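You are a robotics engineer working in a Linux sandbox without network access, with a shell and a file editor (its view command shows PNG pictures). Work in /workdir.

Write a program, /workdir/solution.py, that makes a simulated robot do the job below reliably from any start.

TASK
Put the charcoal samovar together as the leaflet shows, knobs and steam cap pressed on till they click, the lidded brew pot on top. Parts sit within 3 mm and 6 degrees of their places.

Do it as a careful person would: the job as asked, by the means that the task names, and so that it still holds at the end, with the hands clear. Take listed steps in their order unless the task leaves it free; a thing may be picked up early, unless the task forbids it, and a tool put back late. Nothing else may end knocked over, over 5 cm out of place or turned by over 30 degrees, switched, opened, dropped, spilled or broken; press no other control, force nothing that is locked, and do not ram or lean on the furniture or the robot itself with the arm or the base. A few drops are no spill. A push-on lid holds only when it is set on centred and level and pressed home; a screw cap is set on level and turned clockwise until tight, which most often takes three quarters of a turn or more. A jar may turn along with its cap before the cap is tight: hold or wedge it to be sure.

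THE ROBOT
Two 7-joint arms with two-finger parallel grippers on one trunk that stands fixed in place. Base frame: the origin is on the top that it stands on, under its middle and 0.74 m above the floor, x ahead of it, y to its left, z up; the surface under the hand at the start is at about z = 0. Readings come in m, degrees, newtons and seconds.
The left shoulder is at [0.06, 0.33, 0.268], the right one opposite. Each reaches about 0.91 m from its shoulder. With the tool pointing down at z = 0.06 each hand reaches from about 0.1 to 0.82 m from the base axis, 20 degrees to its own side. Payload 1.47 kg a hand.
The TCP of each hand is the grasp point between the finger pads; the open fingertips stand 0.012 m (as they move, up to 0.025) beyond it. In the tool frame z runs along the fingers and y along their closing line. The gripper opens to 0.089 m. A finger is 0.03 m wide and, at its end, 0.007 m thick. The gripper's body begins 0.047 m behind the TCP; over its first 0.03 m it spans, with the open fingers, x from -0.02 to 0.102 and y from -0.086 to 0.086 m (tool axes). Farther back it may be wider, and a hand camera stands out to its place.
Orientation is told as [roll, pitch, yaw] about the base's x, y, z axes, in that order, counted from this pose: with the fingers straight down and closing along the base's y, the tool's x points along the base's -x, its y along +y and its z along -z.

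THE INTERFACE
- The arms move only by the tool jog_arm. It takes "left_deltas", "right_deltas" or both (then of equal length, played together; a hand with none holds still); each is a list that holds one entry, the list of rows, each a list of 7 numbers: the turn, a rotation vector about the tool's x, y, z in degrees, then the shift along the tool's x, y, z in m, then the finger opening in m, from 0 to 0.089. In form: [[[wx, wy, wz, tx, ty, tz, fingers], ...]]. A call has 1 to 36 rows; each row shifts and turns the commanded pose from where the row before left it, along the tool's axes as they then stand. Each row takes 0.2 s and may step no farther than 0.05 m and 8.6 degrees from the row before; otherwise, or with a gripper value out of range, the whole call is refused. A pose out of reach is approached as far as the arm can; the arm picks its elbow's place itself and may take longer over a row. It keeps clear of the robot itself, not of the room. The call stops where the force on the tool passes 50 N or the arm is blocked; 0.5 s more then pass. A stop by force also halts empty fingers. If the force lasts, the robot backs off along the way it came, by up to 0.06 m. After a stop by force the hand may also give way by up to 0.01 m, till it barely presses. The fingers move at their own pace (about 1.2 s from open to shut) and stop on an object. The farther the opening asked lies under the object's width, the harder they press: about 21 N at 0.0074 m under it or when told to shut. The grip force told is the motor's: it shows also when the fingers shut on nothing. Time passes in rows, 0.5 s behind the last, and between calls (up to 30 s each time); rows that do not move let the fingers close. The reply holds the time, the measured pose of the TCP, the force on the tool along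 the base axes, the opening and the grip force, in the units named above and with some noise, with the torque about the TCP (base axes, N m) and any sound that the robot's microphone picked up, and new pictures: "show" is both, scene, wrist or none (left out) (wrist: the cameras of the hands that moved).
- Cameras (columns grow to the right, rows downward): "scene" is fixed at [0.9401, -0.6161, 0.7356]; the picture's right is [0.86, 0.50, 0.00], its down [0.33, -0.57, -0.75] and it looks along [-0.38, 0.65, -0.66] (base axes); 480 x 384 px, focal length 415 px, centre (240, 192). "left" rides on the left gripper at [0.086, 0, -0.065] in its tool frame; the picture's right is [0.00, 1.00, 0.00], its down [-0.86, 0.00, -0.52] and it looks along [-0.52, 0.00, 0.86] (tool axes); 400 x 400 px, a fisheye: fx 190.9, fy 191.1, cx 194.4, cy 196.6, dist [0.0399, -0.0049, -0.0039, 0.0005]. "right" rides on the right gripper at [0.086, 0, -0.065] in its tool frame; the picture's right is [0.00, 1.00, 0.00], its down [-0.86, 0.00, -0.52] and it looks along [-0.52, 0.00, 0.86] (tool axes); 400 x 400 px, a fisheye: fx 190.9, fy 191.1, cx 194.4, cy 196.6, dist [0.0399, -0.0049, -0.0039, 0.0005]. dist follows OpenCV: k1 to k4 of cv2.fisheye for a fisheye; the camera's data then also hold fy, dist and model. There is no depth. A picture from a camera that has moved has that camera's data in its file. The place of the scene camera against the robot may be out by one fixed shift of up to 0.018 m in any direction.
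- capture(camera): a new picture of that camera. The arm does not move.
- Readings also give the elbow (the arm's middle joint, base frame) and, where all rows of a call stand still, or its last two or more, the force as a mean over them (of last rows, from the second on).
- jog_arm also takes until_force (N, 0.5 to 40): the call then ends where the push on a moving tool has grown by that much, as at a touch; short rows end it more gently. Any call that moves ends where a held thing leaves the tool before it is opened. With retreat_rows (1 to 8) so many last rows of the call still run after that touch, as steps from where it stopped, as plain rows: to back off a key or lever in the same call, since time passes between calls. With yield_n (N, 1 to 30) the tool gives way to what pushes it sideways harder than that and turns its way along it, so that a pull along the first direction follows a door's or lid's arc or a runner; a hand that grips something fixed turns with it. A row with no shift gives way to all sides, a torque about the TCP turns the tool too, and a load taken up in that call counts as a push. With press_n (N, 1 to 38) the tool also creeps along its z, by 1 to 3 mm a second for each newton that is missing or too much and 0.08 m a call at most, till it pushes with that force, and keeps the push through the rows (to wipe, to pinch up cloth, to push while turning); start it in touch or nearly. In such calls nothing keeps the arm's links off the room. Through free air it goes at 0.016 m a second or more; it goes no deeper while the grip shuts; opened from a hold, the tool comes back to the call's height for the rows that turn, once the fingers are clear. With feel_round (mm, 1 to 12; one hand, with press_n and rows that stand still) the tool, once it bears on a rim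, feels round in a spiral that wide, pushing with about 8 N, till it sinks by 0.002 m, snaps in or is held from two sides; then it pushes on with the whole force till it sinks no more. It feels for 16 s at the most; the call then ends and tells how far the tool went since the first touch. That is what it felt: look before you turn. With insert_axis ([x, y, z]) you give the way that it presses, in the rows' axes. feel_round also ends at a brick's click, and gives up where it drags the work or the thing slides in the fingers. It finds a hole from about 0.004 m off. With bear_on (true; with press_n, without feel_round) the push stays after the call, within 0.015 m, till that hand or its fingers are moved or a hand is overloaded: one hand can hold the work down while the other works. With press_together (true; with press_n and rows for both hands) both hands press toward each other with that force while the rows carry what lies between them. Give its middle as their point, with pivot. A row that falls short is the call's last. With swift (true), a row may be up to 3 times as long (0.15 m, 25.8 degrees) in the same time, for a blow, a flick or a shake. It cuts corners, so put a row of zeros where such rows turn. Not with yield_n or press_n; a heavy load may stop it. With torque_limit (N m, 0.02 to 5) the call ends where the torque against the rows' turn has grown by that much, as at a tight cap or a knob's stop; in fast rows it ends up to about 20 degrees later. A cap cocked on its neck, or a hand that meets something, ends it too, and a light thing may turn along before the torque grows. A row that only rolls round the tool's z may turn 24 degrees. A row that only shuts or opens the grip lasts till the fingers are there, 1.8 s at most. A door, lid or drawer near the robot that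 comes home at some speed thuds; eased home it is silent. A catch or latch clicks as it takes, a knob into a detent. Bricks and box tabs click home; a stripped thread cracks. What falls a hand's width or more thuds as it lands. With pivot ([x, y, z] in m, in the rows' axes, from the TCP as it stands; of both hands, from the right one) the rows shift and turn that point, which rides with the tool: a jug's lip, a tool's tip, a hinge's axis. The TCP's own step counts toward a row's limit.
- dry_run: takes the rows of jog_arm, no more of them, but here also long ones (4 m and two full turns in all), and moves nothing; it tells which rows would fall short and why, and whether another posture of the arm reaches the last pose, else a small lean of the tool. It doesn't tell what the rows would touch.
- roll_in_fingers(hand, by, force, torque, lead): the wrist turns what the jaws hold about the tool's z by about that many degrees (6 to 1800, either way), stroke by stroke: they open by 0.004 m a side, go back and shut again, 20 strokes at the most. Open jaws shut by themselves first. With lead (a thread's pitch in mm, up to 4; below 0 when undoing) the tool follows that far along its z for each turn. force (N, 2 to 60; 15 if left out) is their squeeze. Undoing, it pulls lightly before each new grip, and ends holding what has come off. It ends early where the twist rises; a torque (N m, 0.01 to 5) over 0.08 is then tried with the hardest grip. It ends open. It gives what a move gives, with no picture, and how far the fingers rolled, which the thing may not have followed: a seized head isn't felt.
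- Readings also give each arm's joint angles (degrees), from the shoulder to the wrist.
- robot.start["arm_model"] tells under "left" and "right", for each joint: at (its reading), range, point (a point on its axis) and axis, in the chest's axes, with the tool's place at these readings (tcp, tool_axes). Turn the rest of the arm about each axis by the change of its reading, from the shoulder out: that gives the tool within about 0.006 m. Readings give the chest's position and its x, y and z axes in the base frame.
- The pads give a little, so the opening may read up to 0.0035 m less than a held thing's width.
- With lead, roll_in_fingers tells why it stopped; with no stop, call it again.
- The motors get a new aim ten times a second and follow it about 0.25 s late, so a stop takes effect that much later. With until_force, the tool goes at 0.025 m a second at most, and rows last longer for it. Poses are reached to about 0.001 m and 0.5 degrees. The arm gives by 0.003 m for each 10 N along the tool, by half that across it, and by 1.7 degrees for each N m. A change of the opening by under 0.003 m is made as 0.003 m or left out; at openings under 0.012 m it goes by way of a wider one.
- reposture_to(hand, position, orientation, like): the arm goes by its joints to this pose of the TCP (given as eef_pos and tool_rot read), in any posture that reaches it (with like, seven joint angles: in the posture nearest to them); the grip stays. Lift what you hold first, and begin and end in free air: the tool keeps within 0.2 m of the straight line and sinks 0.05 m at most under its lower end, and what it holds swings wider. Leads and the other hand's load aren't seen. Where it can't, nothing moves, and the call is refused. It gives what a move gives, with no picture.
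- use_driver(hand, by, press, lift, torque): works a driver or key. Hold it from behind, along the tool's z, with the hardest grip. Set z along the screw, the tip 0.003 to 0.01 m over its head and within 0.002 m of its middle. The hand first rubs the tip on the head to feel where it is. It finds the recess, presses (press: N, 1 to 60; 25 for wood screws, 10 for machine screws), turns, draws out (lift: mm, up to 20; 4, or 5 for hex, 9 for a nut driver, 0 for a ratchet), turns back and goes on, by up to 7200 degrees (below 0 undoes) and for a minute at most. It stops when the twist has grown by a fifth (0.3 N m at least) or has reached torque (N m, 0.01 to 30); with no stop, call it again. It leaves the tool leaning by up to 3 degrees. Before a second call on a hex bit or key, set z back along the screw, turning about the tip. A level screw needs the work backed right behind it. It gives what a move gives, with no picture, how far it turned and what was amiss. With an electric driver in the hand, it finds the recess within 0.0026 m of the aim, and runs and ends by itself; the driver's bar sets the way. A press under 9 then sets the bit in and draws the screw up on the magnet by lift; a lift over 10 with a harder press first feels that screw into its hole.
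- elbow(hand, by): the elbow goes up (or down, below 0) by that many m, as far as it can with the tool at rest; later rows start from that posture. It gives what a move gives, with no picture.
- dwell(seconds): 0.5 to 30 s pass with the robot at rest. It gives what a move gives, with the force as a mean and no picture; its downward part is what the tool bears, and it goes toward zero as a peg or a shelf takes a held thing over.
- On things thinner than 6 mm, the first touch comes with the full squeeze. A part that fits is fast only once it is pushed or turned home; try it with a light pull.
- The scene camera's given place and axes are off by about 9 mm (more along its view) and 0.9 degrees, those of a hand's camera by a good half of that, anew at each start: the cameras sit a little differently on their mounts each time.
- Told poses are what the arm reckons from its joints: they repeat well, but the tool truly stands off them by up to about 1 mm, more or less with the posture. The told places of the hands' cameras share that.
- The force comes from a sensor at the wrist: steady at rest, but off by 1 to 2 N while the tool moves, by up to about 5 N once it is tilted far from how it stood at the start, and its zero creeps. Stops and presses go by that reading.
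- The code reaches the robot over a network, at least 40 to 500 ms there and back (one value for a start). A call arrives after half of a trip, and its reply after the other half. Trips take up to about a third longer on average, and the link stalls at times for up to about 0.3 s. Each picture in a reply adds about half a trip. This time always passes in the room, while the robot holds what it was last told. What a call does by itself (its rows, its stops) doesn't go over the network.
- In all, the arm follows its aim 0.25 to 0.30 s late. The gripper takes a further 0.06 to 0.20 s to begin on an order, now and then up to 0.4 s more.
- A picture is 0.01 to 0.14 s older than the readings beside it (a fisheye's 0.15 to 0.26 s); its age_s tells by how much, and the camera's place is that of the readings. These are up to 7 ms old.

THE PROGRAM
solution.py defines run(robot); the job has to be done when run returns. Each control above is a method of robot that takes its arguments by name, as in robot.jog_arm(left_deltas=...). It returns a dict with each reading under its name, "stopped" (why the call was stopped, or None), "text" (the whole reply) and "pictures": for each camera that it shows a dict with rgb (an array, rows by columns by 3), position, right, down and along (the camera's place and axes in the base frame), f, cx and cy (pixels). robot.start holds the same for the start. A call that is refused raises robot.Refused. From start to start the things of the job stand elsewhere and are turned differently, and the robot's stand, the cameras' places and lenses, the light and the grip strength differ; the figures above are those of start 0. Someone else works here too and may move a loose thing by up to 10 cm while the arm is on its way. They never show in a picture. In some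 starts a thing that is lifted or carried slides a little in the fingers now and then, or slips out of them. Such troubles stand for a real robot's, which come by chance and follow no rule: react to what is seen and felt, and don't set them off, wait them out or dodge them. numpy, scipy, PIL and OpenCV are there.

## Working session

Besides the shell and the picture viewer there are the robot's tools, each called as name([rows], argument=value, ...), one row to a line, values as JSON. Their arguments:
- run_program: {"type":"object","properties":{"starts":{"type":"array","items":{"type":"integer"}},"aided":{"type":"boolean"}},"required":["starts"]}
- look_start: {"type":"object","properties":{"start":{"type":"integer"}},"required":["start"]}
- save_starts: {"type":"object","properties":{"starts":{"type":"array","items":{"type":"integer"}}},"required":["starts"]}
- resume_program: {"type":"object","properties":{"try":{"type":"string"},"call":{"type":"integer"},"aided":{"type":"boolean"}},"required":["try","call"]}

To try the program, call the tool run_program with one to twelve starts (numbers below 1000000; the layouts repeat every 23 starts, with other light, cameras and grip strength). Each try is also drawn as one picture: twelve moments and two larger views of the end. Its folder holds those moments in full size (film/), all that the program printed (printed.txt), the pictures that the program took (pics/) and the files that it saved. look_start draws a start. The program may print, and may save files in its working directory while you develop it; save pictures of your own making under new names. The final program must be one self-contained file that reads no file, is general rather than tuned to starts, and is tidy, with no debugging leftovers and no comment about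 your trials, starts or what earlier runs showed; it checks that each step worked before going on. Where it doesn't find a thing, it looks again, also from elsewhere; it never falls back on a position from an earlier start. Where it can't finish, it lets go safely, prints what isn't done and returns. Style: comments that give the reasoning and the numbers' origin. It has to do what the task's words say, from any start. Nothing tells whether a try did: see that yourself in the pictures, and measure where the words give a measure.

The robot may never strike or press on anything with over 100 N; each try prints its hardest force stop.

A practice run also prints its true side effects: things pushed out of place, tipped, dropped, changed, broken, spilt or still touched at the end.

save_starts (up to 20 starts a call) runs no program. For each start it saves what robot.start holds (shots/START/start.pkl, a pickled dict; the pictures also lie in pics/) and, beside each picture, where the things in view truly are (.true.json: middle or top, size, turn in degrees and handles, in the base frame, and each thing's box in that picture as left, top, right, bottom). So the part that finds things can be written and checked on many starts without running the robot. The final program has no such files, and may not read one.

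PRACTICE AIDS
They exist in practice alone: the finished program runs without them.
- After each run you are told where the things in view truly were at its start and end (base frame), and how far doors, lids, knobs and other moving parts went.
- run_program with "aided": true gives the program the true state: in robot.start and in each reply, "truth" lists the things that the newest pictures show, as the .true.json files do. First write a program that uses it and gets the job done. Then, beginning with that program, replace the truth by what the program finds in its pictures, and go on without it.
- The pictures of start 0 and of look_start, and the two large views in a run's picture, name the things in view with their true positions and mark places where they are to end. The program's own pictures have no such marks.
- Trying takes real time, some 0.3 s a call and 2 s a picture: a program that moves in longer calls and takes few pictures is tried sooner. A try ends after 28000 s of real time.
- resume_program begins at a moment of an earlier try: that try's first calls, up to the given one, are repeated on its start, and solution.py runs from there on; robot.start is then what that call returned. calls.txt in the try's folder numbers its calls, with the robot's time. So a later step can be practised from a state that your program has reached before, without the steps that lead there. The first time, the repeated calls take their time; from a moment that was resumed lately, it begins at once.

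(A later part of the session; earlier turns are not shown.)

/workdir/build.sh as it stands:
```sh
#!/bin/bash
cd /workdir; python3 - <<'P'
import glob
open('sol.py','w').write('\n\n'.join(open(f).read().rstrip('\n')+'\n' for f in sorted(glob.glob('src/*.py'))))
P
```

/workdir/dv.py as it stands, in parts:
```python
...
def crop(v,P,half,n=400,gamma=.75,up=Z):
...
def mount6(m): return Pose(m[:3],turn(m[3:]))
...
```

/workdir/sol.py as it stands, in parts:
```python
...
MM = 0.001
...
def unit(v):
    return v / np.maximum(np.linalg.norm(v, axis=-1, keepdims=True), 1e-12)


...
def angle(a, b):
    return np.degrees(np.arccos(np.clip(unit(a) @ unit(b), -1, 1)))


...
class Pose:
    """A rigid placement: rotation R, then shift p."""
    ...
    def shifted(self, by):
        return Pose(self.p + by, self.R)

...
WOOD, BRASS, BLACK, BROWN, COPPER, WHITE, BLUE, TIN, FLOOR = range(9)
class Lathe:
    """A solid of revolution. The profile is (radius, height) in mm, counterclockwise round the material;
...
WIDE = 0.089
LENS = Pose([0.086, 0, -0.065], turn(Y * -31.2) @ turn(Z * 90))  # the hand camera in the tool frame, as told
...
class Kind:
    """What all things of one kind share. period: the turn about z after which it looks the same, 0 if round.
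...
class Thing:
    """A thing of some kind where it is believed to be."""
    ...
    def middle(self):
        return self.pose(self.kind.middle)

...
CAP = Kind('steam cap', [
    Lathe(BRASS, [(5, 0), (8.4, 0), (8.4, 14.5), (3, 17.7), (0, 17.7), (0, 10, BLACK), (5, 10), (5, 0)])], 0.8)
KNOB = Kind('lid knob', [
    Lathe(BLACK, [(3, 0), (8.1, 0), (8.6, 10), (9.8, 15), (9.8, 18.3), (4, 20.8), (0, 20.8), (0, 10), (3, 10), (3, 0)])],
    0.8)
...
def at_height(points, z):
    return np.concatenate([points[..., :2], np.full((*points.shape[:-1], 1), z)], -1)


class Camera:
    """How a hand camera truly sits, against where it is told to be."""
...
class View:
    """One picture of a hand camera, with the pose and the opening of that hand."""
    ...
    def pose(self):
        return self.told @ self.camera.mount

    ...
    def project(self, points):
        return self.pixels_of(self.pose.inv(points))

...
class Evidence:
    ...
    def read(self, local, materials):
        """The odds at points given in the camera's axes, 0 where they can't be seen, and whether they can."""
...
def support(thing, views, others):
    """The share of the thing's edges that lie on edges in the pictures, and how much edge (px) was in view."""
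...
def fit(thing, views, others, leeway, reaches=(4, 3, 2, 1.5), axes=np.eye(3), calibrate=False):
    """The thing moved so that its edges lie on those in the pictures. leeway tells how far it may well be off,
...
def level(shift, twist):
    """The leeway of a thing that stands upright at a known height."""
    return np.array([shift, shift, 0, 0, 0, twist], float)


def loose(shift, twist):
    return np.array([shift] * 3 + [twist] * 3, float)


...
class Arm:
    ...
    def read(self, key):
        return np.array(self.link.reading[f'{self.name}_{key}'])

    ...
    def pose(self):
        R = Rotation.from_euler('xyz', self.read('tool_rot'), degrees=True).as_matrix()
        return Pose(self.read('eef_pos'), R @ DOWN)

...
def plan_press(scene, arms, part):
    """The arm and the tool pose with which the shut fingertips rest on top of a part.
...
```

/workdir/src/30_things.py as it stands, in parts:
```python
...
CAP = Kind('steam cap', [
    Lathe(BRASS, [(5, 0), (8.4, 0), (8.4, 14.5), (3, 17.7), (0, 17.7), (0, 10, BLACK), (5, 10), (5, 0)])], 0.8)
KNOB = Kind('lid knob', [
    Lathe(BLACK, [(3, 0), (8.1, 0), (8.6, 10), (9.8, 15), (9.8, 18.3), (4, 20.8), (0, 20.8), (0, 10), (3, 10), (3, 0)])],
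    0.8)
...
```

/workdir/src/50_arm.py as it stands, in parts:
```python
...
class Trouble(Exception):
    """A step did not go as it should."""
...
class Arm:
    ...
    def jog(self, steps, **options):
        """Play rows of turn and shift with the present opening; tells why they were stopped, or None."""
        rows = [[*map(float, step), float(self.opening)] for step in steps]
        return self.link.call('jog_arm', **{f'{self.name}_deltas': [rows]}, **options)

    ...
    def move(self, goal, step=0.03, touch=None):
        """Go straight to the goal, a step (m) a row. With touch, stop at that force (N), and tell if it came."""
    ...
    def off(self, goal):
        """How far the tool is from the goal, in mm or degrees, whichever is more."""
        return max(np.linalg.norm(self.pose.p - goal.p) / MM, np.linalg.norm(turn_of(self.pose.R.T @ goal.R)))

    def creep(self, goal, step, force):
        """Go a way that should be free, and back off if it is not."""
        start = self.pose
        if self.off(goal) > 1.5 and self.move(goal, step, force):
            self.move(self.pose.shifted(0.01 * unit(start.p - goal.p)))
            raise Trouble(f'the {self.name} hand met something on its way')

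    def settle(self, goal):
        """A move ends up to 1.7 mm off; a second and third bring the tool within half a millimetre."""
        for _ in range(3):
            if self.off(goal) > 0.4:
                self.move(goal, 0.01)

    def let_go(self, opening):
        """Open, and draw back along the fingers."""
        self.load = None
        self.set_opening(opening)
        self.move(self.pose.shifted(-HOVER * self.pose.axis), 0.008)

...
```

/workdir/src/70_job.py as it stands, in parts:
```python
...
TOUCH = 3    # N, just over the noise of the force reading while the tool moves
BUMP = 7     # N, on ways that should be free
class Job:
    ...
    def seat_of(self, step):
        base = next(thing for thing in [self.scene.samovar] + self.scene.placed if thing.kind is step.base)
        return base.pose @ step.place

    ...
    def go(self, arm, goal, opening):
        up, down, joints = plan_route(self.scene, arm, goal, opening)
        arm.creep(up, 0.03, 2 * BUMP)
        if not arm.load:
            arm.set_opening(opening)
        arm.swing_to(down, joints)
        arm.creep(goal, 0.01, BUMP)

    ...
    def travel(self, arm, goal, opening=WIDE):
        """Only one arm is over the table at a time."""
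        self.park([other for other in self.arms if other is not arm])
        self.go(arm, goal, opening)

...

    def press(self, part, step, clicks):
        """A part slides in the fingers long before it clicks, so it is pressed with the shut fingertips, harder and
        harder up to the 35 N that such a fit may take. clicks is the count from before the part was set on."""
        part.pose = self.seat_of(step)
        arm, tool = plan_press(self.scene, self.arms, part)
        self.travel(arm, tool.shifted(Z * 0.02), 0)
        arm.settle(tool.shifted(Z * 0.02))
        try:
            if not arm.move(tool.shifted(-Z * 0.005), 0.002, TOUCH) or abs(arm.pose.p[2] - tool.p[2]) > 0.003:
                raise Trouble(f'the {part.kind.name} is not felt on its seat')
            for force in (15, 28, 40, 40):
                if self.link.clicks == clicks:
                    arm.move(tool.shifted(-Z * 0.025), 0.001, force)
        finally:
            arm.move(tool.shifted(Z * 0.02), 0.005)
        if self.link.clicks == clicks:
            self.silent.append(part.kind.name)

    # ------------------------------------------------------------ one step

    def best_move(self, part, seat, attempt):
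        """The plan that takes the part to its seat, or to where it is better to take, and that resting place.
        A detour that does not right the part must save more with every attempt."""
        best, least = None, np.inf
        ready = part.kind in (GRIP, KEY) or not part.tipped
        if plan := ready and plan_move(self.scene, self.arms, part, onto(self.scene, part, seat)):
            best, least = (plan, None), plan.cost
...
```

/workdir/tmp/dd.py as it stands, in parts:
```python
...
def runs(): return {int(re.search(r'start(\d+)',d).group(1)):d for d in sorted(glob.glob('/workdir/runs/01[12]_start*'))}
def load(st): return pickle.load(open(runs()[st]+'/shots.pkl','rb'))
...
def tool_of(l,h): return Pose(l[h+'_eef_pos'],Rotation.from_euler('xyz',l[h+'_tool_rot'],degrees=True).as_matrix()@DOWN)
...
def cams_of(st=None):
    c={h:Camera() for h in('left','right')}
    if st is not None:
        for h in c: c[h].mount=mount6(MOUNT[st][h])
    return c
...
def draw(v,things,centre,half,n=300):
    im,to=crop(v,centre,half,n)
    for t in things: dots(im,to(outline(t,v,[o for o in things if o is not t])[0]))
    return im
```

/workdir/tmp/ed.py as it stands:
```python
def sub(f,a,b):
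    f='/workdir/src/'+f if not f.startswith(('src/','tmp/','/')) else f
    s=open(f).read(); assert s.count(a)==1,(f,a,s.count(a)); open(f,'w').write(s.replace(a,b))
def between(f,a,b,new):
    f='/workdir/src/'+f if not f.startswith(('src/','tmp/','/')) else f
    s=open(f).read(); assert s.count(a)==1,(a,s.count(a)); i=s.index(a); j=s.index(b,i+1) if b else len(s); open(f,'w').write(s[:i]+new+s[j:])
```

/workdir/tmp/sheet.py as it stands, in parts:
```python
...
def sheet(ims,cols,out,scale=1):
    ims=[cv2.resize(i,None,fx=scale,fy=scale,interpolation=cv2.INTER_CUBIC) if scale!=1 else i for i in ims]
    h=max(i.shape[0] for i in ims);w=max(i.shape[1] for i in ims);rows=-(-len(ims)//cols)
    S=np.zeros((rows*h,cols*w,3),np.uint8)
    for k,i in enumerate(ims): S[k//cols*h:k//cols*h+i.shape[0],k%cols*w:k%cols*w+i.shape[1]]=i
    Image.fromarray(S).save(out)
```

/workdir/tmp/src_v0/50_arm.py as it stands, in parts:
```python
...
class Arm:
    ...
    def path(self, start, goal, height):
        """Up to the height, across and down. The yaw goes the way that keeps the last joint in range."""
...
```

```bash
cd /workdir && ls runs/014_start11/pics | head -8; ls runs/014_start11/pics | wc -l; cat runs/014_start11/pics/$(ls runs/014_start11/pics | grep json | sed -n 30p); cat dv.py tmp/dd.py tmp/ed.py py; cat tmp/t6.py tmp/t3.py
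```

```text
000_left.json
000_left.png
000_right.json
000_right.png
000_scene.json
000_scene.png
004_left.json
004_left.png
344
{"position": [0.6647, 0.1716, 0.2606], "right": [0.0348, -0.9645, 0.2619], "down": [-0.8612, 0.104, 0.4975], "along": [-0.5071, -0.2429, -0.8271], "f": 190.9, "cx": 194.4, "cy": 196.6, "fy": 191.1, "dist": [0.0399, -0.0049, -0.0039, 0.0005], "model": "fisheye", "age_s": 0.226}"""dev helpers on top of sol.py"""
import os; os.environ['OPENBLAS_NUM_THREADS']='1'; os.environ['OMP_NUM_THREADS']='1'
import sys,pickle,json; sys.path.insert(0,'/workdir'); sys.path.insert(0,'/workdir/tmp')
from sol import *
from sheet import sheet
np.set_printoptions(precision=2,suppress=True,linewidth=160)
def shots(run,name='shots.pkl'):
    import glob
    run=glob.glob(f'/workdir/runs/{run}*')[0]
    return pickle.load(open(f'{run}/{name}','rb'))
def crop(v,P,half,n=400,gamma=.75,up=Z):
    z=np.asarray(P)-v.pose.p; D=np.linalg.norm(z); z=z/D
    x=unit(np.cross(z,up)); y=np.cross(z,x)
    g=(np.arange(n)-(n-1)/2)*2*half/n
    Q=np.asarray(P)+g[None,:,None]*x+g[:,None,None]*y
    uv=v.project(Q).astype(np.float32)
    im=cv2.remap(v.rgb,uv,None,cv2.INTER_CUBIC); im=(255*(im/255.)**gamma).astype(np.uint8)
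    def to(Xp):
        q=np.asarray(Xp)-v.pose.p; return np.stack([q@x,q@y],-1)/(q@z)[...,None]*D*n/(2*half)+(n-1)/2
    return im,to
def vis_edges(shape,pose,v):
    eye=pose.inv(v.pose.p); P,T,ok=shape.edges(eye); idx=np.nonzero(ok)[0]
    d=np.linalg.norm(P[idx]-eye,axis=1); t,_=shape.cast(eye,(P[idx]-eye)/d[:,None])
    return pose(P[idx[t>d-3e-4]])
def dots(im,uv,col=(0,255,255),r=0):
    for u,w in uv:
        if abs(u)<1e4 and abs(w)<1e4: cv2.circle(im,(int(round(u)),int(round(w))),r,col,-1)
def overlay(v,shape,pose,half,n=400,centre=None,r=0,up=Z):
    im,to=crop(v,pose.p if centre is None else pose(centre),half,n,up=up); dots(im,to(vis_edges(shape,pose,v)),r=r); return im
def mount6(m): return Pose(m[:3],turn(m[3:]))
def gn(fun,x,steps,prior,scales,x0=None):
    x=np.array(x,float); x0=np.zeros_like(x) if x0 is None else x0; prior=np.asarray(prior,float)
    for sc in scales:
        r=fun(x); Jm=np.stack([(fun(x+e)-r)/h for e,h in zip(np.diag(steps),steps)],1)
        dx=np.zeros_like(x)
        for _ in range(5):
            w=1/(1+((r+Jm@dx)/sc)**2)**2/sc**2
            H=Jm.T@(Jm*w[:,None])+np.diag(1/prior**2)
            dx=-np.linalg.solve(H,Jm.T@(w*r)+(x-x0)/prior**2)
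        x=x+dx
    return x,np.sqrt(np.diag(np.linalg.inv(H)))
"""dataset access on top of sol kinds"""
from dv import *
import glob,re
def runs(): return {int(re.search(r'start(\d+)',d).group(1)):d for d in sorted(glob.glob('/workdir/runs/01[12]_start*'))}
def load(st): return pickle.load(open(runs()[st]+'/shots.pkl','rb'))
MOUNT=pickle.load(open('/workdir/tmp/mounts.pkl','rb'))
KIND={'ring lid':LID,'samovar crown':CROWN,'brew pot lid':POT_LID,'little brew pot':POT,'wooden grip':GRIP,'copper flue':FLUE,'steam cap':CAP,'black lid knob':KNOB,'tap key':KEY,'charcoal samovar':SAMOVAR,'samovar leaflet':LEAFLET,'polishing board':BOARD,'drying board':BOARD}
def tool_of(l,h): return Pose(l[h+'_eef_pos'],Rotation.from_euler('xyz',l[h+'_tool_rot'],degrees=True).as_matrix()@DOWN)
def tpose(t):
    R=turn(Z*t['yaw'])
    if t['name']=='wooden grip': return Pose(t['centre'],R@turn(X*90))
    if t['name']=='charcoal samovar': return Pose([*t['centre'][:2],0],R)@Pose([0,.0284,0])
    P=Pose([*t['centre'][:2],round(t['centre'][2]-t['size'][2]/2,2 if t['centre'][2]<.075 else 4)],R)
    return P
def views_of(S,cams,tag,hand=None):
    return [View(r['pictures'][h],cams[h],tool_of(l,h),l[h+'_grip_width']) for t,h,r,l in S if t==tag and hand in(None,h)]
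def cams_of(st=None):
    c={h:Camera() for h in('left','right')}
    if st is not None:
        for h in c: c[h].mount=mount6(MOUNT[st][h])
    return c
def truth_of(S,tag,hand=None):
    T={}
    for t,h,r,l in S:
        if t==tag and hand in(None,h):
            for n in {u['name'] for u in r['truth']}:
                L=[u for u in r['truth'] if u['name']==n]
                if len(L)>=len(T.get(n,[])): T[n]=L
    return T
def draw(v,things,centre,half,n=300):
    im,to=crop(v,centre,half,n)
    for t in things: dots(im,to(outline(t,v,[o for o in things if o is not t])[0]))
    return im
def sub(f,a,b):
    f='/workdir/src/'+f if not f.startswith(('src/','tmp/','/')) else f
    s=open(f).read(); assert s.count(a)==1,(f,a,s.count(a)); open(f,'w').write(s.replace(a,b))
def between(f,a,b,new):
    f='/workdir/src/'+f if not f.startswith(('src/','tmp/','/')) else f
    s=open(f).read(); assert s.count(a)==1,(a,s.count(a)); i=s.index(a); j=s.index(b,i+1) if b else len(s); open(f,'w').write(s[:i]+new+s[j:])
#!/bin/bash
cd /workdir; OMP_NUM_THREADS=1 OPENBLAS_NUM_THREADS=1 PYTHONPATH=/workdir:/workdir/tmp:$PYTHONPATH exec python3 "$@"
from dd import *
import time
MOUNT.update(pickle.load(open('tmp/mounts2.pkl','rb'))); F=pickle.load(open('tmp/found.pkl','rb')); KN={k.name:k for k in KIND.values()}
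only=sys.argv[1].split(',') if sys.argv[1:] else None; res={}; ims=[]; rng=np.random.default_rng(0)
for st in runs():
    S=load(st); C=cams_of(st); th=[Thing(KN[n],Pose(p,R)) for n,p,R in F[st]]; ground=ground_of(th[2:4])
    idx=[i for i,s in enumerate(S) if s[0].startswith('close')]; groups=[]
    for i in idx:
        if groups and S[groups[-1][0]][0]==S[i][0] and len(groups[-1])<3: groups[-1].append(i)
        else: groups.append([i])
    for g in groups:
        name=S[g[0]][0][6:]; h=S[g[0]][1]; k=KIND[name]
        if (st in(1,15) and h=='right') or (only and not any(o in name for o in only)): continue
        V=[View(r['pictures'][h],C[h],tool_of(l,h),l[h+'_grip_width']) for t,h,r,l in (S[i] for i in g)]
        us=[[u for u in S[i][2]['truth'] if u['name']==name] for i in g]
        if not us[-1]: continue
        u=min(us[-1],key=lambda u:np.linalg.norm(V[-1].project(np.array(u['centre']))-[200,225])); c=np.array(u['centre'])
        if any(U and min(np.linalg.norm(c-w['centre']) for w in U)>.003 for U in us): print(st,name,'moved'); continue
        others=[t for t in th if np.linalg.norm(t.middle-c)>.012 and t.kind is not SAMOVAR]+[Thing(SAMOVAR,tpose(truth_of(S,'cal','right')['charcoal samovar'][0]))]
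        t=time.time(); p,m=examine(k,c+rng.normal(size=3)*.002,V,others,ground); t=time.time()-t
        tl=angle(p.pose.axis,Z); e=np.linalg.norm(p.middle-c)*1e3; txt=f'{st}:{e:.1f}'
        if k is GRIP: dt=(bearing(p.pose.axis)-u['yaw'])%180-90; txt+=f'/y{dt:.0f}'
        else:
            tl=min(tl,180-tl) if k.reversible else tl; dt=tl-u['tilt']
            if u['tilt'] or tl>.1: txt+=f"/t{tl:.0f}({u['tilt']})"
            if k.period: dy=(bearing(p.pose.R[:,0])-u['yaw']+k.period/2)%k.period-k.period/2; txt+=f'/y{dy:.0f}'; dt=max(abs(dt),abs(dy)*(u['tilt']<20))
        txt+=f'/m{m*10:.0f}'+'*'*(3-len(g))
        if e>2.5 or abs(dt)>4: txt='!'+txt; ims+=[draw(v,[p],c,k.radius*1.6,200) for v in (V*3)[:3]]
        res.setdefault(name,[]).append((txt,t))
for n,L in res.items(): print(n,'%.1fs'%np.mean([t for _,t in L]),' '.join(t for t,_ in L))
if ims: sheet(ims[:54],9,'tmp/a.png')
from dd import *
import time
def err(t,T):
    P=tpose(T); per=t.kind.period or 1; return f"{np.linalg.norm((t.pose.p-P.p)[:2])*1e3:.1f}mm/{(bearing(t.pose.R[:,0])-T['yaw']+per/2)%per-per/2:.1f}"
DEBUG.append(0); out={}; good={}; bad={}; MM2={}
for st in map(int,sys.argv[1:]) if sys.argv[1:] else runs():
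    S=load(st); C=cams_of(); V=views_of(S,C,'survey'); T=truth_of(S,'survey'); t0=time.time()
    E=[Evidence(v,[]) for v in V]; body=find_standing(BODY,E,(.3,-.3),(.8,.3),.02,[0]); t1=time.time()
    line=f"{st} body {err(body,T['charcoal samovar'][0])[:6]} {match(body,E)[1]:.2f}"
    for h in C:
        CV=views_of(S,C,'cal',h); b=find_standing(BODY,[Evidence(v,[]) for v in CV],body.pose.p[:2]-.11,body.pose.p[:2]+.12,.02,[0])
        sam=calibrate(b,CV); sam=fit(sam,CV+views_of(S,C,'survey',h),[],level(.003,2),(4,3,2,2,1.5,1.5),calibrate=True); m=np.r_[C[h].mount.p,turn_of(C[h].mount.R)]-MOUNT[st][h]
        line+=f" | {err(sam,truth_of(S,'cal',h)['charcoal samovar'][0])} sup {support(sam,CV,[])[0]:.2f} dm {np.linalg.norm(m[:3])*1e3:.1f}/{np.linalg.norm(m[3:]):.2f}"
    MM2[st]={h:np.r_[C[h].mount.p,turn_of(C[h].mount.R)] for h in C}; t2=time.time(); print(line)
    sam=Thing(SAMOVAR,tpose(T['charcoal samovar'][0]))
    E=[Evidence(v,[sam]) for v in V]; leaf=find_leaflet(E,[sam]); [e.explain(leaf) for e in E]; t3=time.time()
    B=find_boards(E,[sam,leaf]); t4=time.time()
    line=f"   leaf {err(leaf,T['samovar leaflet'][0])} "+' '.join(f"{b.kind.name[:3]} {err(b,T[b.kind.name][0])}" for b in B); things=[sam,leaf]+B
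    for k in (LID,FLUE,POT,CROWN,POT_LID,KEY,GRIP,GRIP,KNOB,KNOB,CAP):
        p=find_part(k,E,things,ground_of(B))
        if p is None: line+=f' | {k.name} NONE'; continue
        u=min([u for n in T if KIND.get(n) is k for u in T[n]],key=lambda u:np.linalg.norm(u['centre']-p.middle))
        tl=angle(p.pose.axis,Z); tl=abs(tl-90) if k is GRIP else min(tl,180-tl) if k.reversible else tl
        line+=f" | {k.name[-5:]} {np.linalg.norm(u['centre']-p.middle)*1e3:.0f} {match(p,E)[1]:.2f}"+(f" t{tl:.0f}/{u['tilt']}" if abs(tl-u['tilt'])>20 else '')
        [e.explain(p) for e in E]; things.append(p)
    for n,c,vote,m,sh in DEBUG[1:]:
        d=min(np.linalg.norm(u['centre']-c) for nn in T if nn in KIND and KIND[nn].name==n for u in T[nn])
        if st not in(1,15): (good if d<.01 else bad).setdefault(n,[]).append((m+.5*vote,vote,m,sh))
    del DEBUG[1:]
    print(line,np.diff([t0,t1,t2,t3,t4,time.time()]).round(),flush=True); out[st]=[(t.kind.name,t.pose.p,t.pose.R) for t in things]
pickle.dump(MM2,open('tmp/mounts2.pkl','wb')); pickle.dump(out,open('tmp/found.pkl','wb'))
for n in good: print(n,'good min',np.array(sorted(good[n])[:2]).ravel(),'bad max',np.array(sorted(bad.get(n,[]))[-2:]).ravel())
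```

```bash
cd /workdir && cat > tmp/rp.py <<'E'
"""views from a run's pics folder"""
from dd import *
def rview(run,n,cams,width=WIDE):
    d=glob.glob(f'/workdir/runs/{run}*')[0]; f=glob.glob(f'{d}/pics/{n:03d}_*.json')[0]; h=f[:-5].split('_')[-1]
    p=json.load(open(f)); p['rgb']=cv2.imread(f[:-4]+'png')[...,::-1].copy()
    u,_,vt=np.linalg.svd(np.column_stack([p[k] for k in('right','down','along')]))
    tool=Pose(p['position'],u@vt)@LENS.inv
    return View(p,cams[h],tool,width)
def cams(l,r):
    c={h:Camera() for h in('left','right')}
    for h,m in zip(c,(l,r)): c[h].mount=mount6(np.array(m)*[MM,MM,MM,1,1,1])
    return c
E
cat > tmp/u1.py <<'E'
from rp import *
C=cams([1.7,-.6,4.9,-.2,-.7,.4],[-1.1,.5,6.1,-.4,.3,-.3])
import os; ns=sorted({int(f[:3]) for f in os.listdir('runs/014_start11/pics')}); print([n for n in ns if 300<n<520])
ims=[]
for last,c in ((343,(620,-90,10.5)),(474,(682,-205,10.5)),(514,(529,-142,20.5)),(389,(580,96,167))):
    g=[n for n in ns if n<=last+1][-3:]
    V=[rview('014',n,C) for n in g]; c=np.array(c)*MM
    k=Thing(KNOB,Pose(c-KNOB.middle)); k=fit(k,V,[],level(.002,0))
    free=fit(k,V,[],loose(.003,10),(5,4,3,2,1.5))
    print(g,k.middle*1e3,support(k,V,[]),free.middle*1e3,angle(free.pose.axis,Z),support(free,V,[]))
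    ims+=[crop(v,c,.018,200,gamma=.5)[0] for v in V]+[draw(v,[k],c,.018,200) for v in V]
sheet(ims,6,'tmp/a.png')
E
./py tmp/u1.py
```

```text
[311, 313, 322, 327, 331, 336, 341, 345, 350, 363, 366, 384, 389, 393, 398, 412, 414, 437, 439, 441, 447, 459, 464, 468, 473, 476, 478, 480, 483, 488, 492, 496, 501, 505, 510, 514, 519]
[331, 336, 341] [618.65 -90.01  10.5 ] (np.float64(0.3484416748421806), np.float64(55.29167506406043)) [616.96 -89.96  10.87] 1.5656421366184228 (np.float64(0.4527686577811486), np.float64(55.666806774791155))
[464, 468, 473] [ 682.  -205.    10.5] (np.float64(0.0), np.float64(0.0)) [ 682.  -205.    10.5] 0.0 (np.float64(0.0), np.float64(0.0))
[505, 510, 514] [ 528.93 -141.82   20.5 ] (np.float64(0.020755226391730865), np.float64(195.0348251928923)) [ 528.84 -141.64   20.41] 0.5210976369771122 (np.float64(0.024508036902953067), np.float64(193.5501005481886))
[366, 384, 389] [579.64  95.97 167.  ] (np.float64(0.04540690295556802), np.float64(143.75863124979116)) [579.21  95.64 167.02] 0.629104935268068 (np.float64(0.045060450090080785), np.float64(143.4532277360752))
```

View /workdir/tmp/a.png

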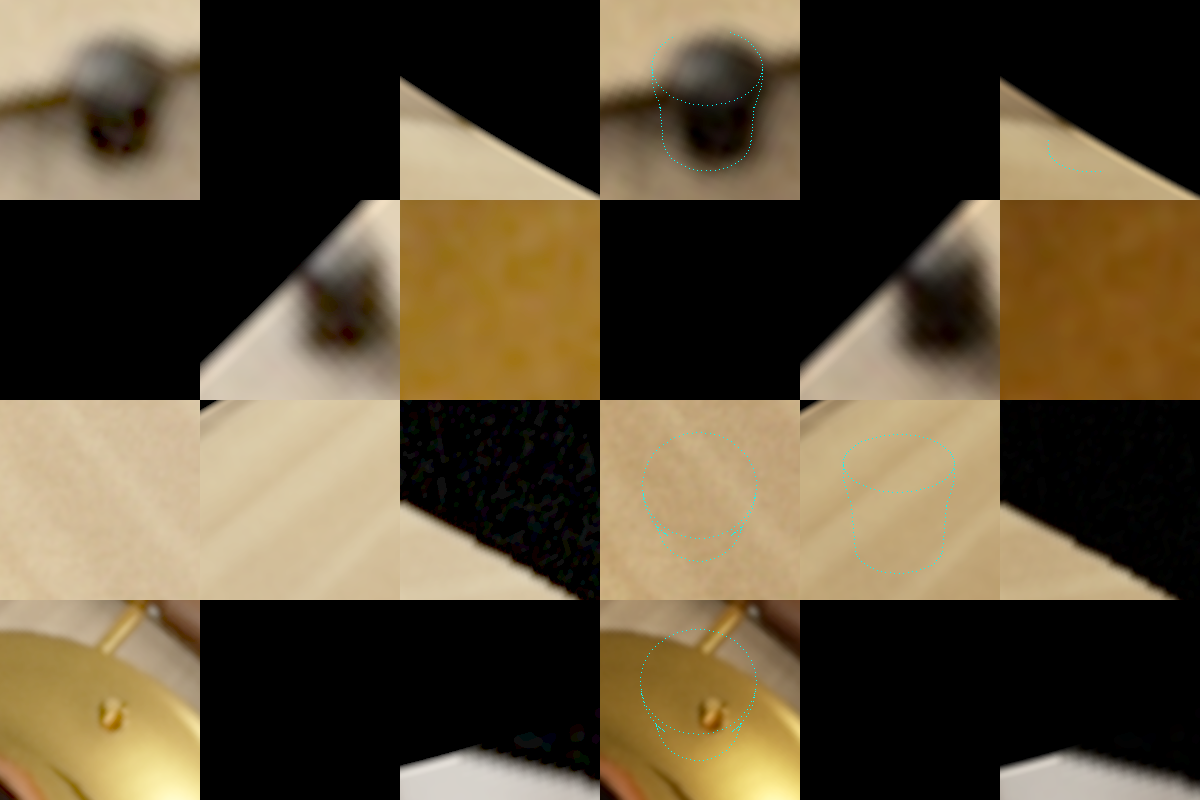

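```bash
cd /workdir && python3 - <<'E'
import re
s=open('tmp/rp.py').read()
s=s.replace("""f=glob.glob(f'{d}/pics/{n:03d}_*.json')[0]""","""f=pic_files(d)[n]""")
s=s.replace("def rview","""def pic_files(d):
    calls=[int(l.split()[0]) for l in open(d+'/calls.txt') if 'capture' in l]
    fs=sorted((f for f in glob.glob(d+'/pics/*.json') if '/000_' not in f),key=lambda f:int(f.split('/')[-1].split('_')[0]))
    return dict(zip(calls,fs))
def rview""")
open('tmp/rp.py','w').write(s)
s=open('tmp/u1.py').read()
s=re.sub(r"import os; ns=.*","ns=sorted(pic_files('runs/014_start11'))",s).replace("n<=last+1","n<=last")
open('tmp/u1.py','w').write(s)
E
./py tmp/u1.py
```

```text
[335, 339, 343] [621.08 -89.98  10.5 ] (np.float64(0.5844032671656583), np.float64(318.65218400011065)) [620.81 -89.87   9.43] 0.9076555615892062 (np.float64(0.6221934831838268), np.float64(316.3564013913457))
[466, 470, 474] [ 682.53 -205.01   10.5 ] (np.float64(0.5733322842915615), np.float64(370.12659969176747)) [ 682.84 -205.09    9.46] 3.803827366533702 (np.float64(0.6746152855618064), np.float64(372.90039339392285))
[506, 510, 514] [ 529.45 -142.33   20.5 ] (np.float64(0.6335255314778383), np.float64(369.73575662626786)) [ 529.55 -142.42   19.08] 0.9787782845225219 (np.float64(0.7393716814144886), np.float64(368.3015963769366))
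[385, 387, 389] [580.17  97.73 167.  ] (np.float64(0.4429464199700392), np.float64(365.4878347585476)) [580.51  97.04 165.7 ] 4.847176295873338 (np.float64(0.46920699328060095), np.float64(367.85148136488476))
```

View /workdir/tmp/a.png

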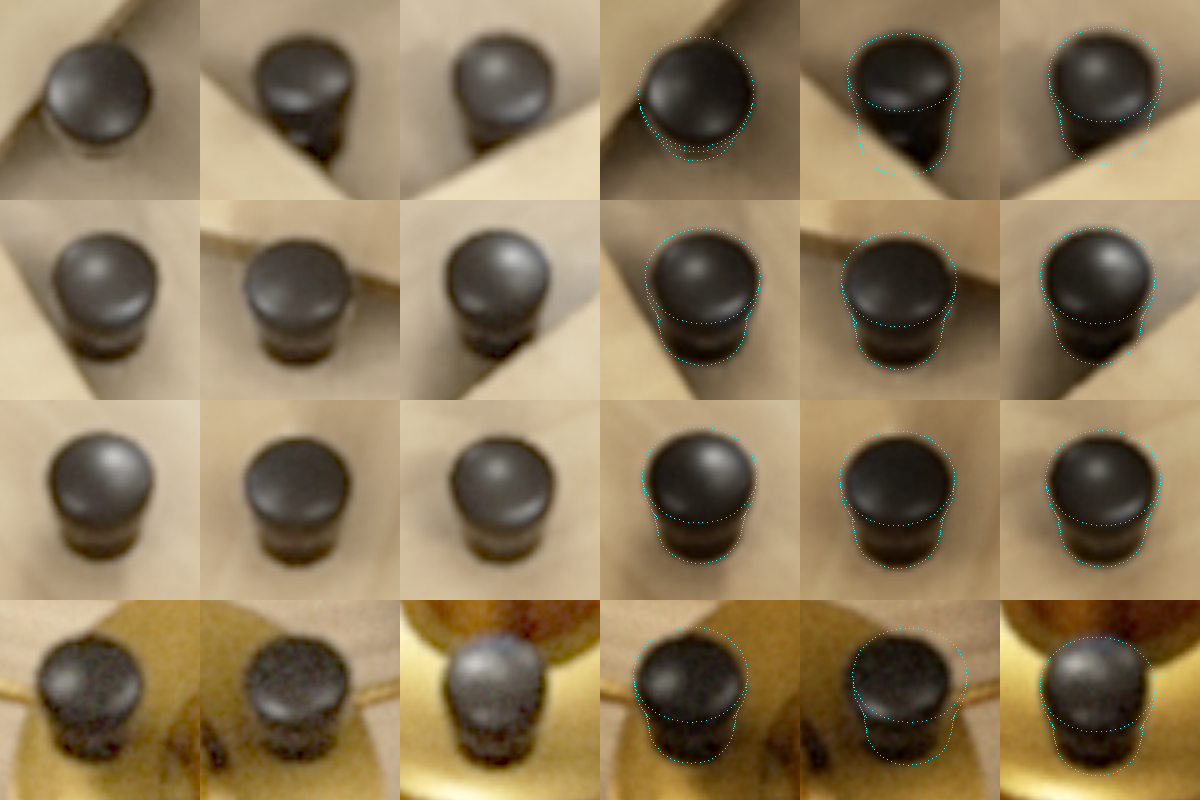

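```bash
cd /workdir && cat > tmp/u2.py <<'E'
from rp import *
MOUNT.update(pickle.load(open('tmp/mounts2.pkl','rb')))
def groups_of(name):
    out=[]
    for st in runs():
        S=load(st); C=cams_of(st); idx=[i for i,s in enumerate(S) if s[0]=='close '+name]
        for g in [idx[i:i+3] for i in range(0,len(idx),3)]:
            h=S[g[0]][1]
            if len(g)<3 or (st in(1,15) and h=='right'): continue
            V=[View(r['pictures'][h],C[h],tool_of(l,h),l[h+'_grip_width']) for t,h,r,l in (S[i] for i in g)]
            us=[u for u in S[g[-1]][2]['truth'] if u['name']==name]
            if not us: continue
            u=min(us,key=lambda u:np.linalg.norm(V[-1].project(np.array(u['centre']))-[200,225]))
            out.append((st,V,u))
    return out
if __name__=='__main__':
  G=[(V,np.array(u['centre'])) for st,V,u in groups_of('black lid knob') if u['tilt']==0 and abs(u['centre'][2]-.021)<.0015]
  print(len(G))
  def kind(x):
    r0,r1,z1,r2,z2,z3,r4,z4,r5=x
    return Kind('k',[Lathe(BLACK,[(3,0),(r0,0),(r1,z1),(r2,z2),(r2,z3),(r4,z4),(r5,21),(0,21),(0,10),(3,10),(3,0)])],.8)
  x=np.array([8.1,8.6,10,9.8,15,17.5,7.5,19.7,3.])
  P=[fit(Thing(KNOB,Pose([*c[:2],.01])),V,[],level(.002,0)).pose for V,c in G]
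  def score(x):
    k=kind(x); return np.mean([support(Thing(k,p),V,[])[0] for p,(V,c) in zip(P,G)])
  print('old',np.mean([support(Thing(KNOB,p),V,[])[0] for p,(V,c) in zip(P,G)]),score(x))
  best=score(x)
  for s in (.6,.4,.3,.2):
    for i in range(len(x)):
        for sg in (1,-1):
            while True:
                y=x.copy(); y[i]+=sg*s*(2 if i in(2,4,8) else 1)
                if not (y[2]<y[4]<y[5]<y[7]<21 and 0<y[8]<y[6]<y[3]): break
                v=score(y)
                if v>best: x,best=y,v
                else: break
    k=kind(x); P=[fit(Thing(k,p),V,[],level(.002,0)).pose for p,(V,c) in zip(P,G)]; best=score(x); print(x,best,flush=True)
  for kk in (KNOB,k):
    F=[fit(Thing(kk,p),V,[],loose(.003,10),(5,4,3,2,1.5)) for p,(V,c) in zip(P,G)]
    print(np.array([f.middle[2]-.01-kk.middle[2] for f in F])*1e3,np.array([angle(f.pose.axis,Z) for f in F]))
E
time ./py tmp/u2.py
```

```text
14
old 0.6503911103860206 0.7072894183496884
[ 8.1  8.6 10.   9.8 17.4 17.5  7.5 19.7  3. ] 0.7400984503121419
[ 7.7  8.6 10.   9.8 17.4 17.5  7.9 19.7  3. ] 0.7466826766792153
[ 8.   8.6 10.6  9.8 17.4 17.5  7.9 19.7  3. ] 0.7510256912317007
[ 7.8  8.6 10.6  9.8 17.4 17.5  7.9 19.7  3. ] 0.7533864665097951
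[-1.26 -0.91 -0.27 -1.53 -1.35 -0.8  -0.08 -0.47 -0.77 -1.12 -0.68 -0.75 -0.54 -0.37] [2.74 0.79 1.13 5.39 1.72 2.26 1.02 1.95 1.02 1.13 3.83 3.91 1.74 0.93]
[-0.52 -0.11  0.5  -1.01 -0.85 -0.16  0.25 -0.06 -0.36 -0.68  0.09  0.07 -0.06  0.2 ] [0.76 1.37 1.69 2.83 4.11 1.59 0.81 1.05 0.58 0.07 1.39 0.9  0.51 1.41]
real	0m10.764s
user	0m10.109s
sys	0m0.410s
```

```bash
cd /workdir && cat > tmp/u3.py <<'E'
from u2 import *
def refine(name,K,material,prof,tail,fixed):
  G=[(V,np.array(u['centre'])) for st,V,u in groups_of(name) if u['tilt']==0 and abs(u['centre'][2]-.01-K.middle[2])<.0015]
  kind=lambda x: Kind('k',[Lathe(material,[tail[-1]]+[tuple(p) for p in x]+tail)],.8)
  x=np.array(prof,float)
  P=[fit(Thing(K,Pose([*c[:2],.01])),V,[],level(.002,0)).pose for V,c in G]
  score=lambda x:(lambda k:np.mean([support(Thing(k,p),V,[])[0] for p,(V,c) in zip(P,G)]))(kind(x))
  best=score(x); print(len(G),'old',np.mean([support(Thing(K,p),V,[])[0] for p,(V,c) in zip(P,G)]),best)
  for s in (.6,.4,.3,.2):
    for i in np.ndindex(x.shape):
        if i in fixed: continue
        for sg in (1,-1):
            while True:
                y=x.copy(); y[i]+=sg*s
                if (np.diff(y[:,1])<.3).any() or y.min()<0: break
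                v=score(y)
                if v>best+.001: x,best=y,v
                else: break
    k=kind(x); P=[fit(Thing(k,p),V,[],level(.002,0)).pose for p,(V,c) in zip(P,G)]; best=score(x); print(x.ravel(),best,flush=True)
  for kk in (K,k):
    F=[fit(Thing(kk,p),V,[],loose(.003,10),(5,4,3,2,1.5)) for p,(V,c) in zip(P,G)]
    print(np.array([f.middle[2]-.01-kk.middle[2] for f in F])*1e3,np.array([angle(f.pose.axis,Z) for f in F]))
refine('black lid knob',KNOB,BLACK,[(7.8,0),(8,4),(8,9),(9.3,13.5),(9.8,17.2),(7.9,19.7),(3,21)],[(0,21),(0,10),(3,10),(3,0)],[(0,1),(6,1)])
refine('steam cap',CAP,BRASS,[(8.4,0),(8.4,7),(8.4,13.5),(6.5,16),(3,17.7)],[(0,17.7),(0,10,BLACK),(5,10),(5,0)],[(0,1),(4,1)])
E
time ./py tmp/u3.py
```

```text
14 old 0.6503911103860206 0.6718823840793827
[ 7.8  0.   8.   4.   8.6  9.   9.3 13.5  9.8 17.8  7.9 19.7  3.  21. ] 0.7337283098624099
[ 7.8  0.   8.   4.   8.6  9.   9.3 14.3  9.4 18.2  7.9 19.7  3.  21. ] 0.7697038473714792
[ 7.8  0.   8.   4.   8.6  9.   9.3 14.3  9.1 18.2  7.9 19.7  3.  21. ] 0.8077643581443501
[ 7.8  0.   8.   4.   8.4  9.   9.3 14.3  9.1 18.2  7.9 19.7  3.  21. ] 0.8105547219831505
[-1.26 -0.91 -0.27 -1.54 -1.35 -0.79 -0.08 -0.47 -0.76 -1.12 -0.68 -0.74 -0.54 -0.37] [2.73 1.1  1.12 5.44 1.76 2.27 1.03 1.94 1.04 1.12 3.85 4.06 1.72 0.92]
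[-0.22  0.27  0.81 -0.76 -0.55  0.21  0.62  0.3   0.06 -0.22  0.38  0.35  0.24  0.62] [0.71 0.67 2.01 4.26 3.07 1.05 1.93 1.58 0.46 1.01 0.27 0.28 1.77 1.85]
8 old 0.6293547101008526 0.6207804389645095
[ 8.4  0.   8.4  7.   8.4 14.1  7.1 16.   3.  17.7] 0.6733471445854926
[ 8.   0.   8.4  7.   8.4 14.1  7.1 16.   3.  17.7] 0.6856557780893857
[ 8.   0.   8.4  7.   8.4 14.1  7.1 16.   3.  17.7] 0.6852322087676261
[ 8.2  0.   8.2  7.   8.4 13.9  7.1 16.   3.  17.7] 0.6974621796648972
[-0.18  0.63 -0.18 -0.23  0.22 -0.05  0.28  0.26] [2.05 3.18 6.46 1.05 0.25 3.25 2.88 1.69]
[-0.23  0.4  -0.46 -0.32  0.23 -0.31  0.44  0.44] [1.21 2.89 1.66 1.86 1.34 1.13 2.92 1.45]
real	0m17.550s
user	0m17.245s
sys	0m0.202s
```

```bash
cd /workdir && python3 - <<'E'
import sys; sys.path.insert(0,'tmp')
from ed import *
between('30_things.py',"    Lathe(BLACK, [(3, 0), (8.1, 0)","CROWN =","""    Lathe(BLACK, [(3, 0), (7.8, 0), (8.4, 9), (9.4, 14.3), (9.2, 18.2), (7.9, 19.7), (3, 21), (0, 21), (0, 10), (3, 10),
                  (3, 0)])], 0.8)
""")
sub('30_things.py',"[(5, 0), (8.4, 0), (8.4, 14.5), (3, 17.7),","[(5, 0), (8.2, 0), (8.4, 14), (7.1, 16), (3, 17.7),")
E
cat > tmp/u4.py <<'E'
from dd import *
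for st in runs():
    S=load(st); seen={}
    for i,(t,h,r,l) in enumerate(S):
        for n in {u['name'] for u in r['truth']}:
            if 'board' in n: continue
            us=[np.array(u['centre']) for u in r['truth'] if u['name']==n]
            old=seen.setdefault(n,[])
            for c in us:
                if all(np.linalg.norm(c-o[0])>.01 for o in old):
                    old.append([c,i,l['t']])
                    if len(old)>1+(n in('wooden grip','black lid knob')): print(st,n,'shot',i,t,'t',l['t'],[(o[0]*1e3,o[2]) for o in old])
                else:
                    min(old,key=lambda o:np.linalg.norm(c-o[0]))[2]=l['t']
E
./build.sh; ./py tmp/u4.py
```

```text
16 charcoal samovar shot 6 cal t 48.5 [(array([544., -84.,  75.]), 36.6), (array([ 468., -105.,   75.]), 48.5)]
16 gilt-rimmed glass shot 32 close copper flue t 188.0 [(array([338., 485.,  51.]), 188.0), (array([338., 605.,  51.]), 188.0)]
1 gilt-rimmed glass shot 32 close black lid knob t 163.3 [(array([338., 535.,  51.]), 163.3), (array([338., 655.,  51.]), 163.3)]
13 gilt-rimmed glass shot 42 close black lid knob t 217.9 [(array([338., 535.,  51.]), 217.9), (array([338., 655.,  51.]), 217.9)]
19 samovar leaflet shot 14 survey t 78.1 [(array([212., -46., 133.]), 53.8), (array([216., -12., 133.]), 78.1)]
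2 glass holder shot 29 close brew pot lid t 162.2 [(array([422., 608.,  38.]), 162.2), (array([422., 728.,  38.]), 162.2)]
2 black lid knob shot 35 close black lid knob t 198.7 [(array([ 593., -224.,   21.]), 198.7), (array([ 504., -260.,   21.]), 194.8), (array([ 564., -235.,   21.]), 198.7)]
5 glass holder shot 29 close brew pot lid t 156.1 [(array([422., 608.,  38.]), 156.1), (array([422., 728.,  38.]), 156.1)]
8 samovar crown shot 23 close samovar crown t 106.2 [(array([442., 356.,  27.]), 100.0), (array([502., 295.,  27.]), 106.2)]
8 samovar leaflet shot 33 close wooden grip t 172.7 [(array([198., -30., 133.]), 165.4), (array([212., -35., 133.]), 172.7)]
```

```bash
cd /workdir && python3 - <<'E'
import sys; sys.path.insert(0,'tmp')
from ed import *
between('50_arm.py',"    def settle(self, goal):","    def let_go",'''    def settle(self, goal, within):
        """A move ends up to 1.7 mm off; a second and third bring the tool within half a millimetre."""
        for _ in range(3):
            if self.off(goal) > within:
                self.move(goal, 0.01)

    def press_down(self, force):
        """From a touch, push straight down till something clicks or that force is reached, and ease off again.
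        The arm gives by 0.3 to 0.6 mm a newton, and outward as well as up, which would tip the samovar: so it is
        led inward as it goes, and each step makes up for the drift and the sideways force of the last."""
        spot, zero, clicks = self.pose.p, self.read('ft_force'), self.link.clicks
        inward, gone, rest = unit(at_height(self.chain.shoulder - spot, 0)), np.zeros(3), [np.zeros(6)]
        for _ in range(20):
            push = self.read('ft_force') - zero
            if self.link.clicks > clicks or push[2] > force or spot[2] - self.pose.p[2] > 0.008:
                break
            step = np.clip((force - push[2]) * 0.3 * MM, 1.5 * MM, 4 * MM) * (0.3 * inward - Z)
            step += at_height(0.7 * (spot - self.pose.p) + 0.12 * MM * push, 0)
            gone += step
            if self.jog([np.r_[0, 0, 0, step @ self.pose.R]] + rest):
                return  # a stop has eased off already
        self.jog([np.r_[0, 0, 0, -gone @ self.pose.R / 4]] * 4 + rest)

''')
sub('70_job.py',"        arm.creep(up, 0.03, 2 * BUMP)\n","        if arm.off(up) > 1.5:\n            arm.move(up)\n")
between('70_job.py',"    def press(self, part, step, clicks):","    # ------------------------------------------------------------ one step",'''    def press(self, part, step):
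        """A part slides in the fingers long before it clicks, so it is pressed with the shut fingertips. Such a fit
        may take about 35 N; the robot stops by itself at 50."""
        part.pose = self.seat_of(step)
        arm, tool = plan_press(self.scene, self.arms, part)
        self.travel(arm, tool.shifted(Z * 0.015), 0)
        arm.settle(tool.shifted(Z * 0.015), 0.7)
        felt = arm.move(tool.shifted(-Z * 0.005), 0.002, TOUCH) and arm.pose.p[2] > tool.p[2] - 0.003
        if felt and not self.clicked:
            arm.press_down(42)
        arm.move(tool.shifted(Z * 0.02), 0.005)
        if not (felt or self.clicked):
            raise Trouble(f'the {part.kind.name} is not felt on its seat')

''')
E
sed -n '/def take(/,/def confirm/p' src/70_job.py >/dev/null
```

```text
(no output)
```

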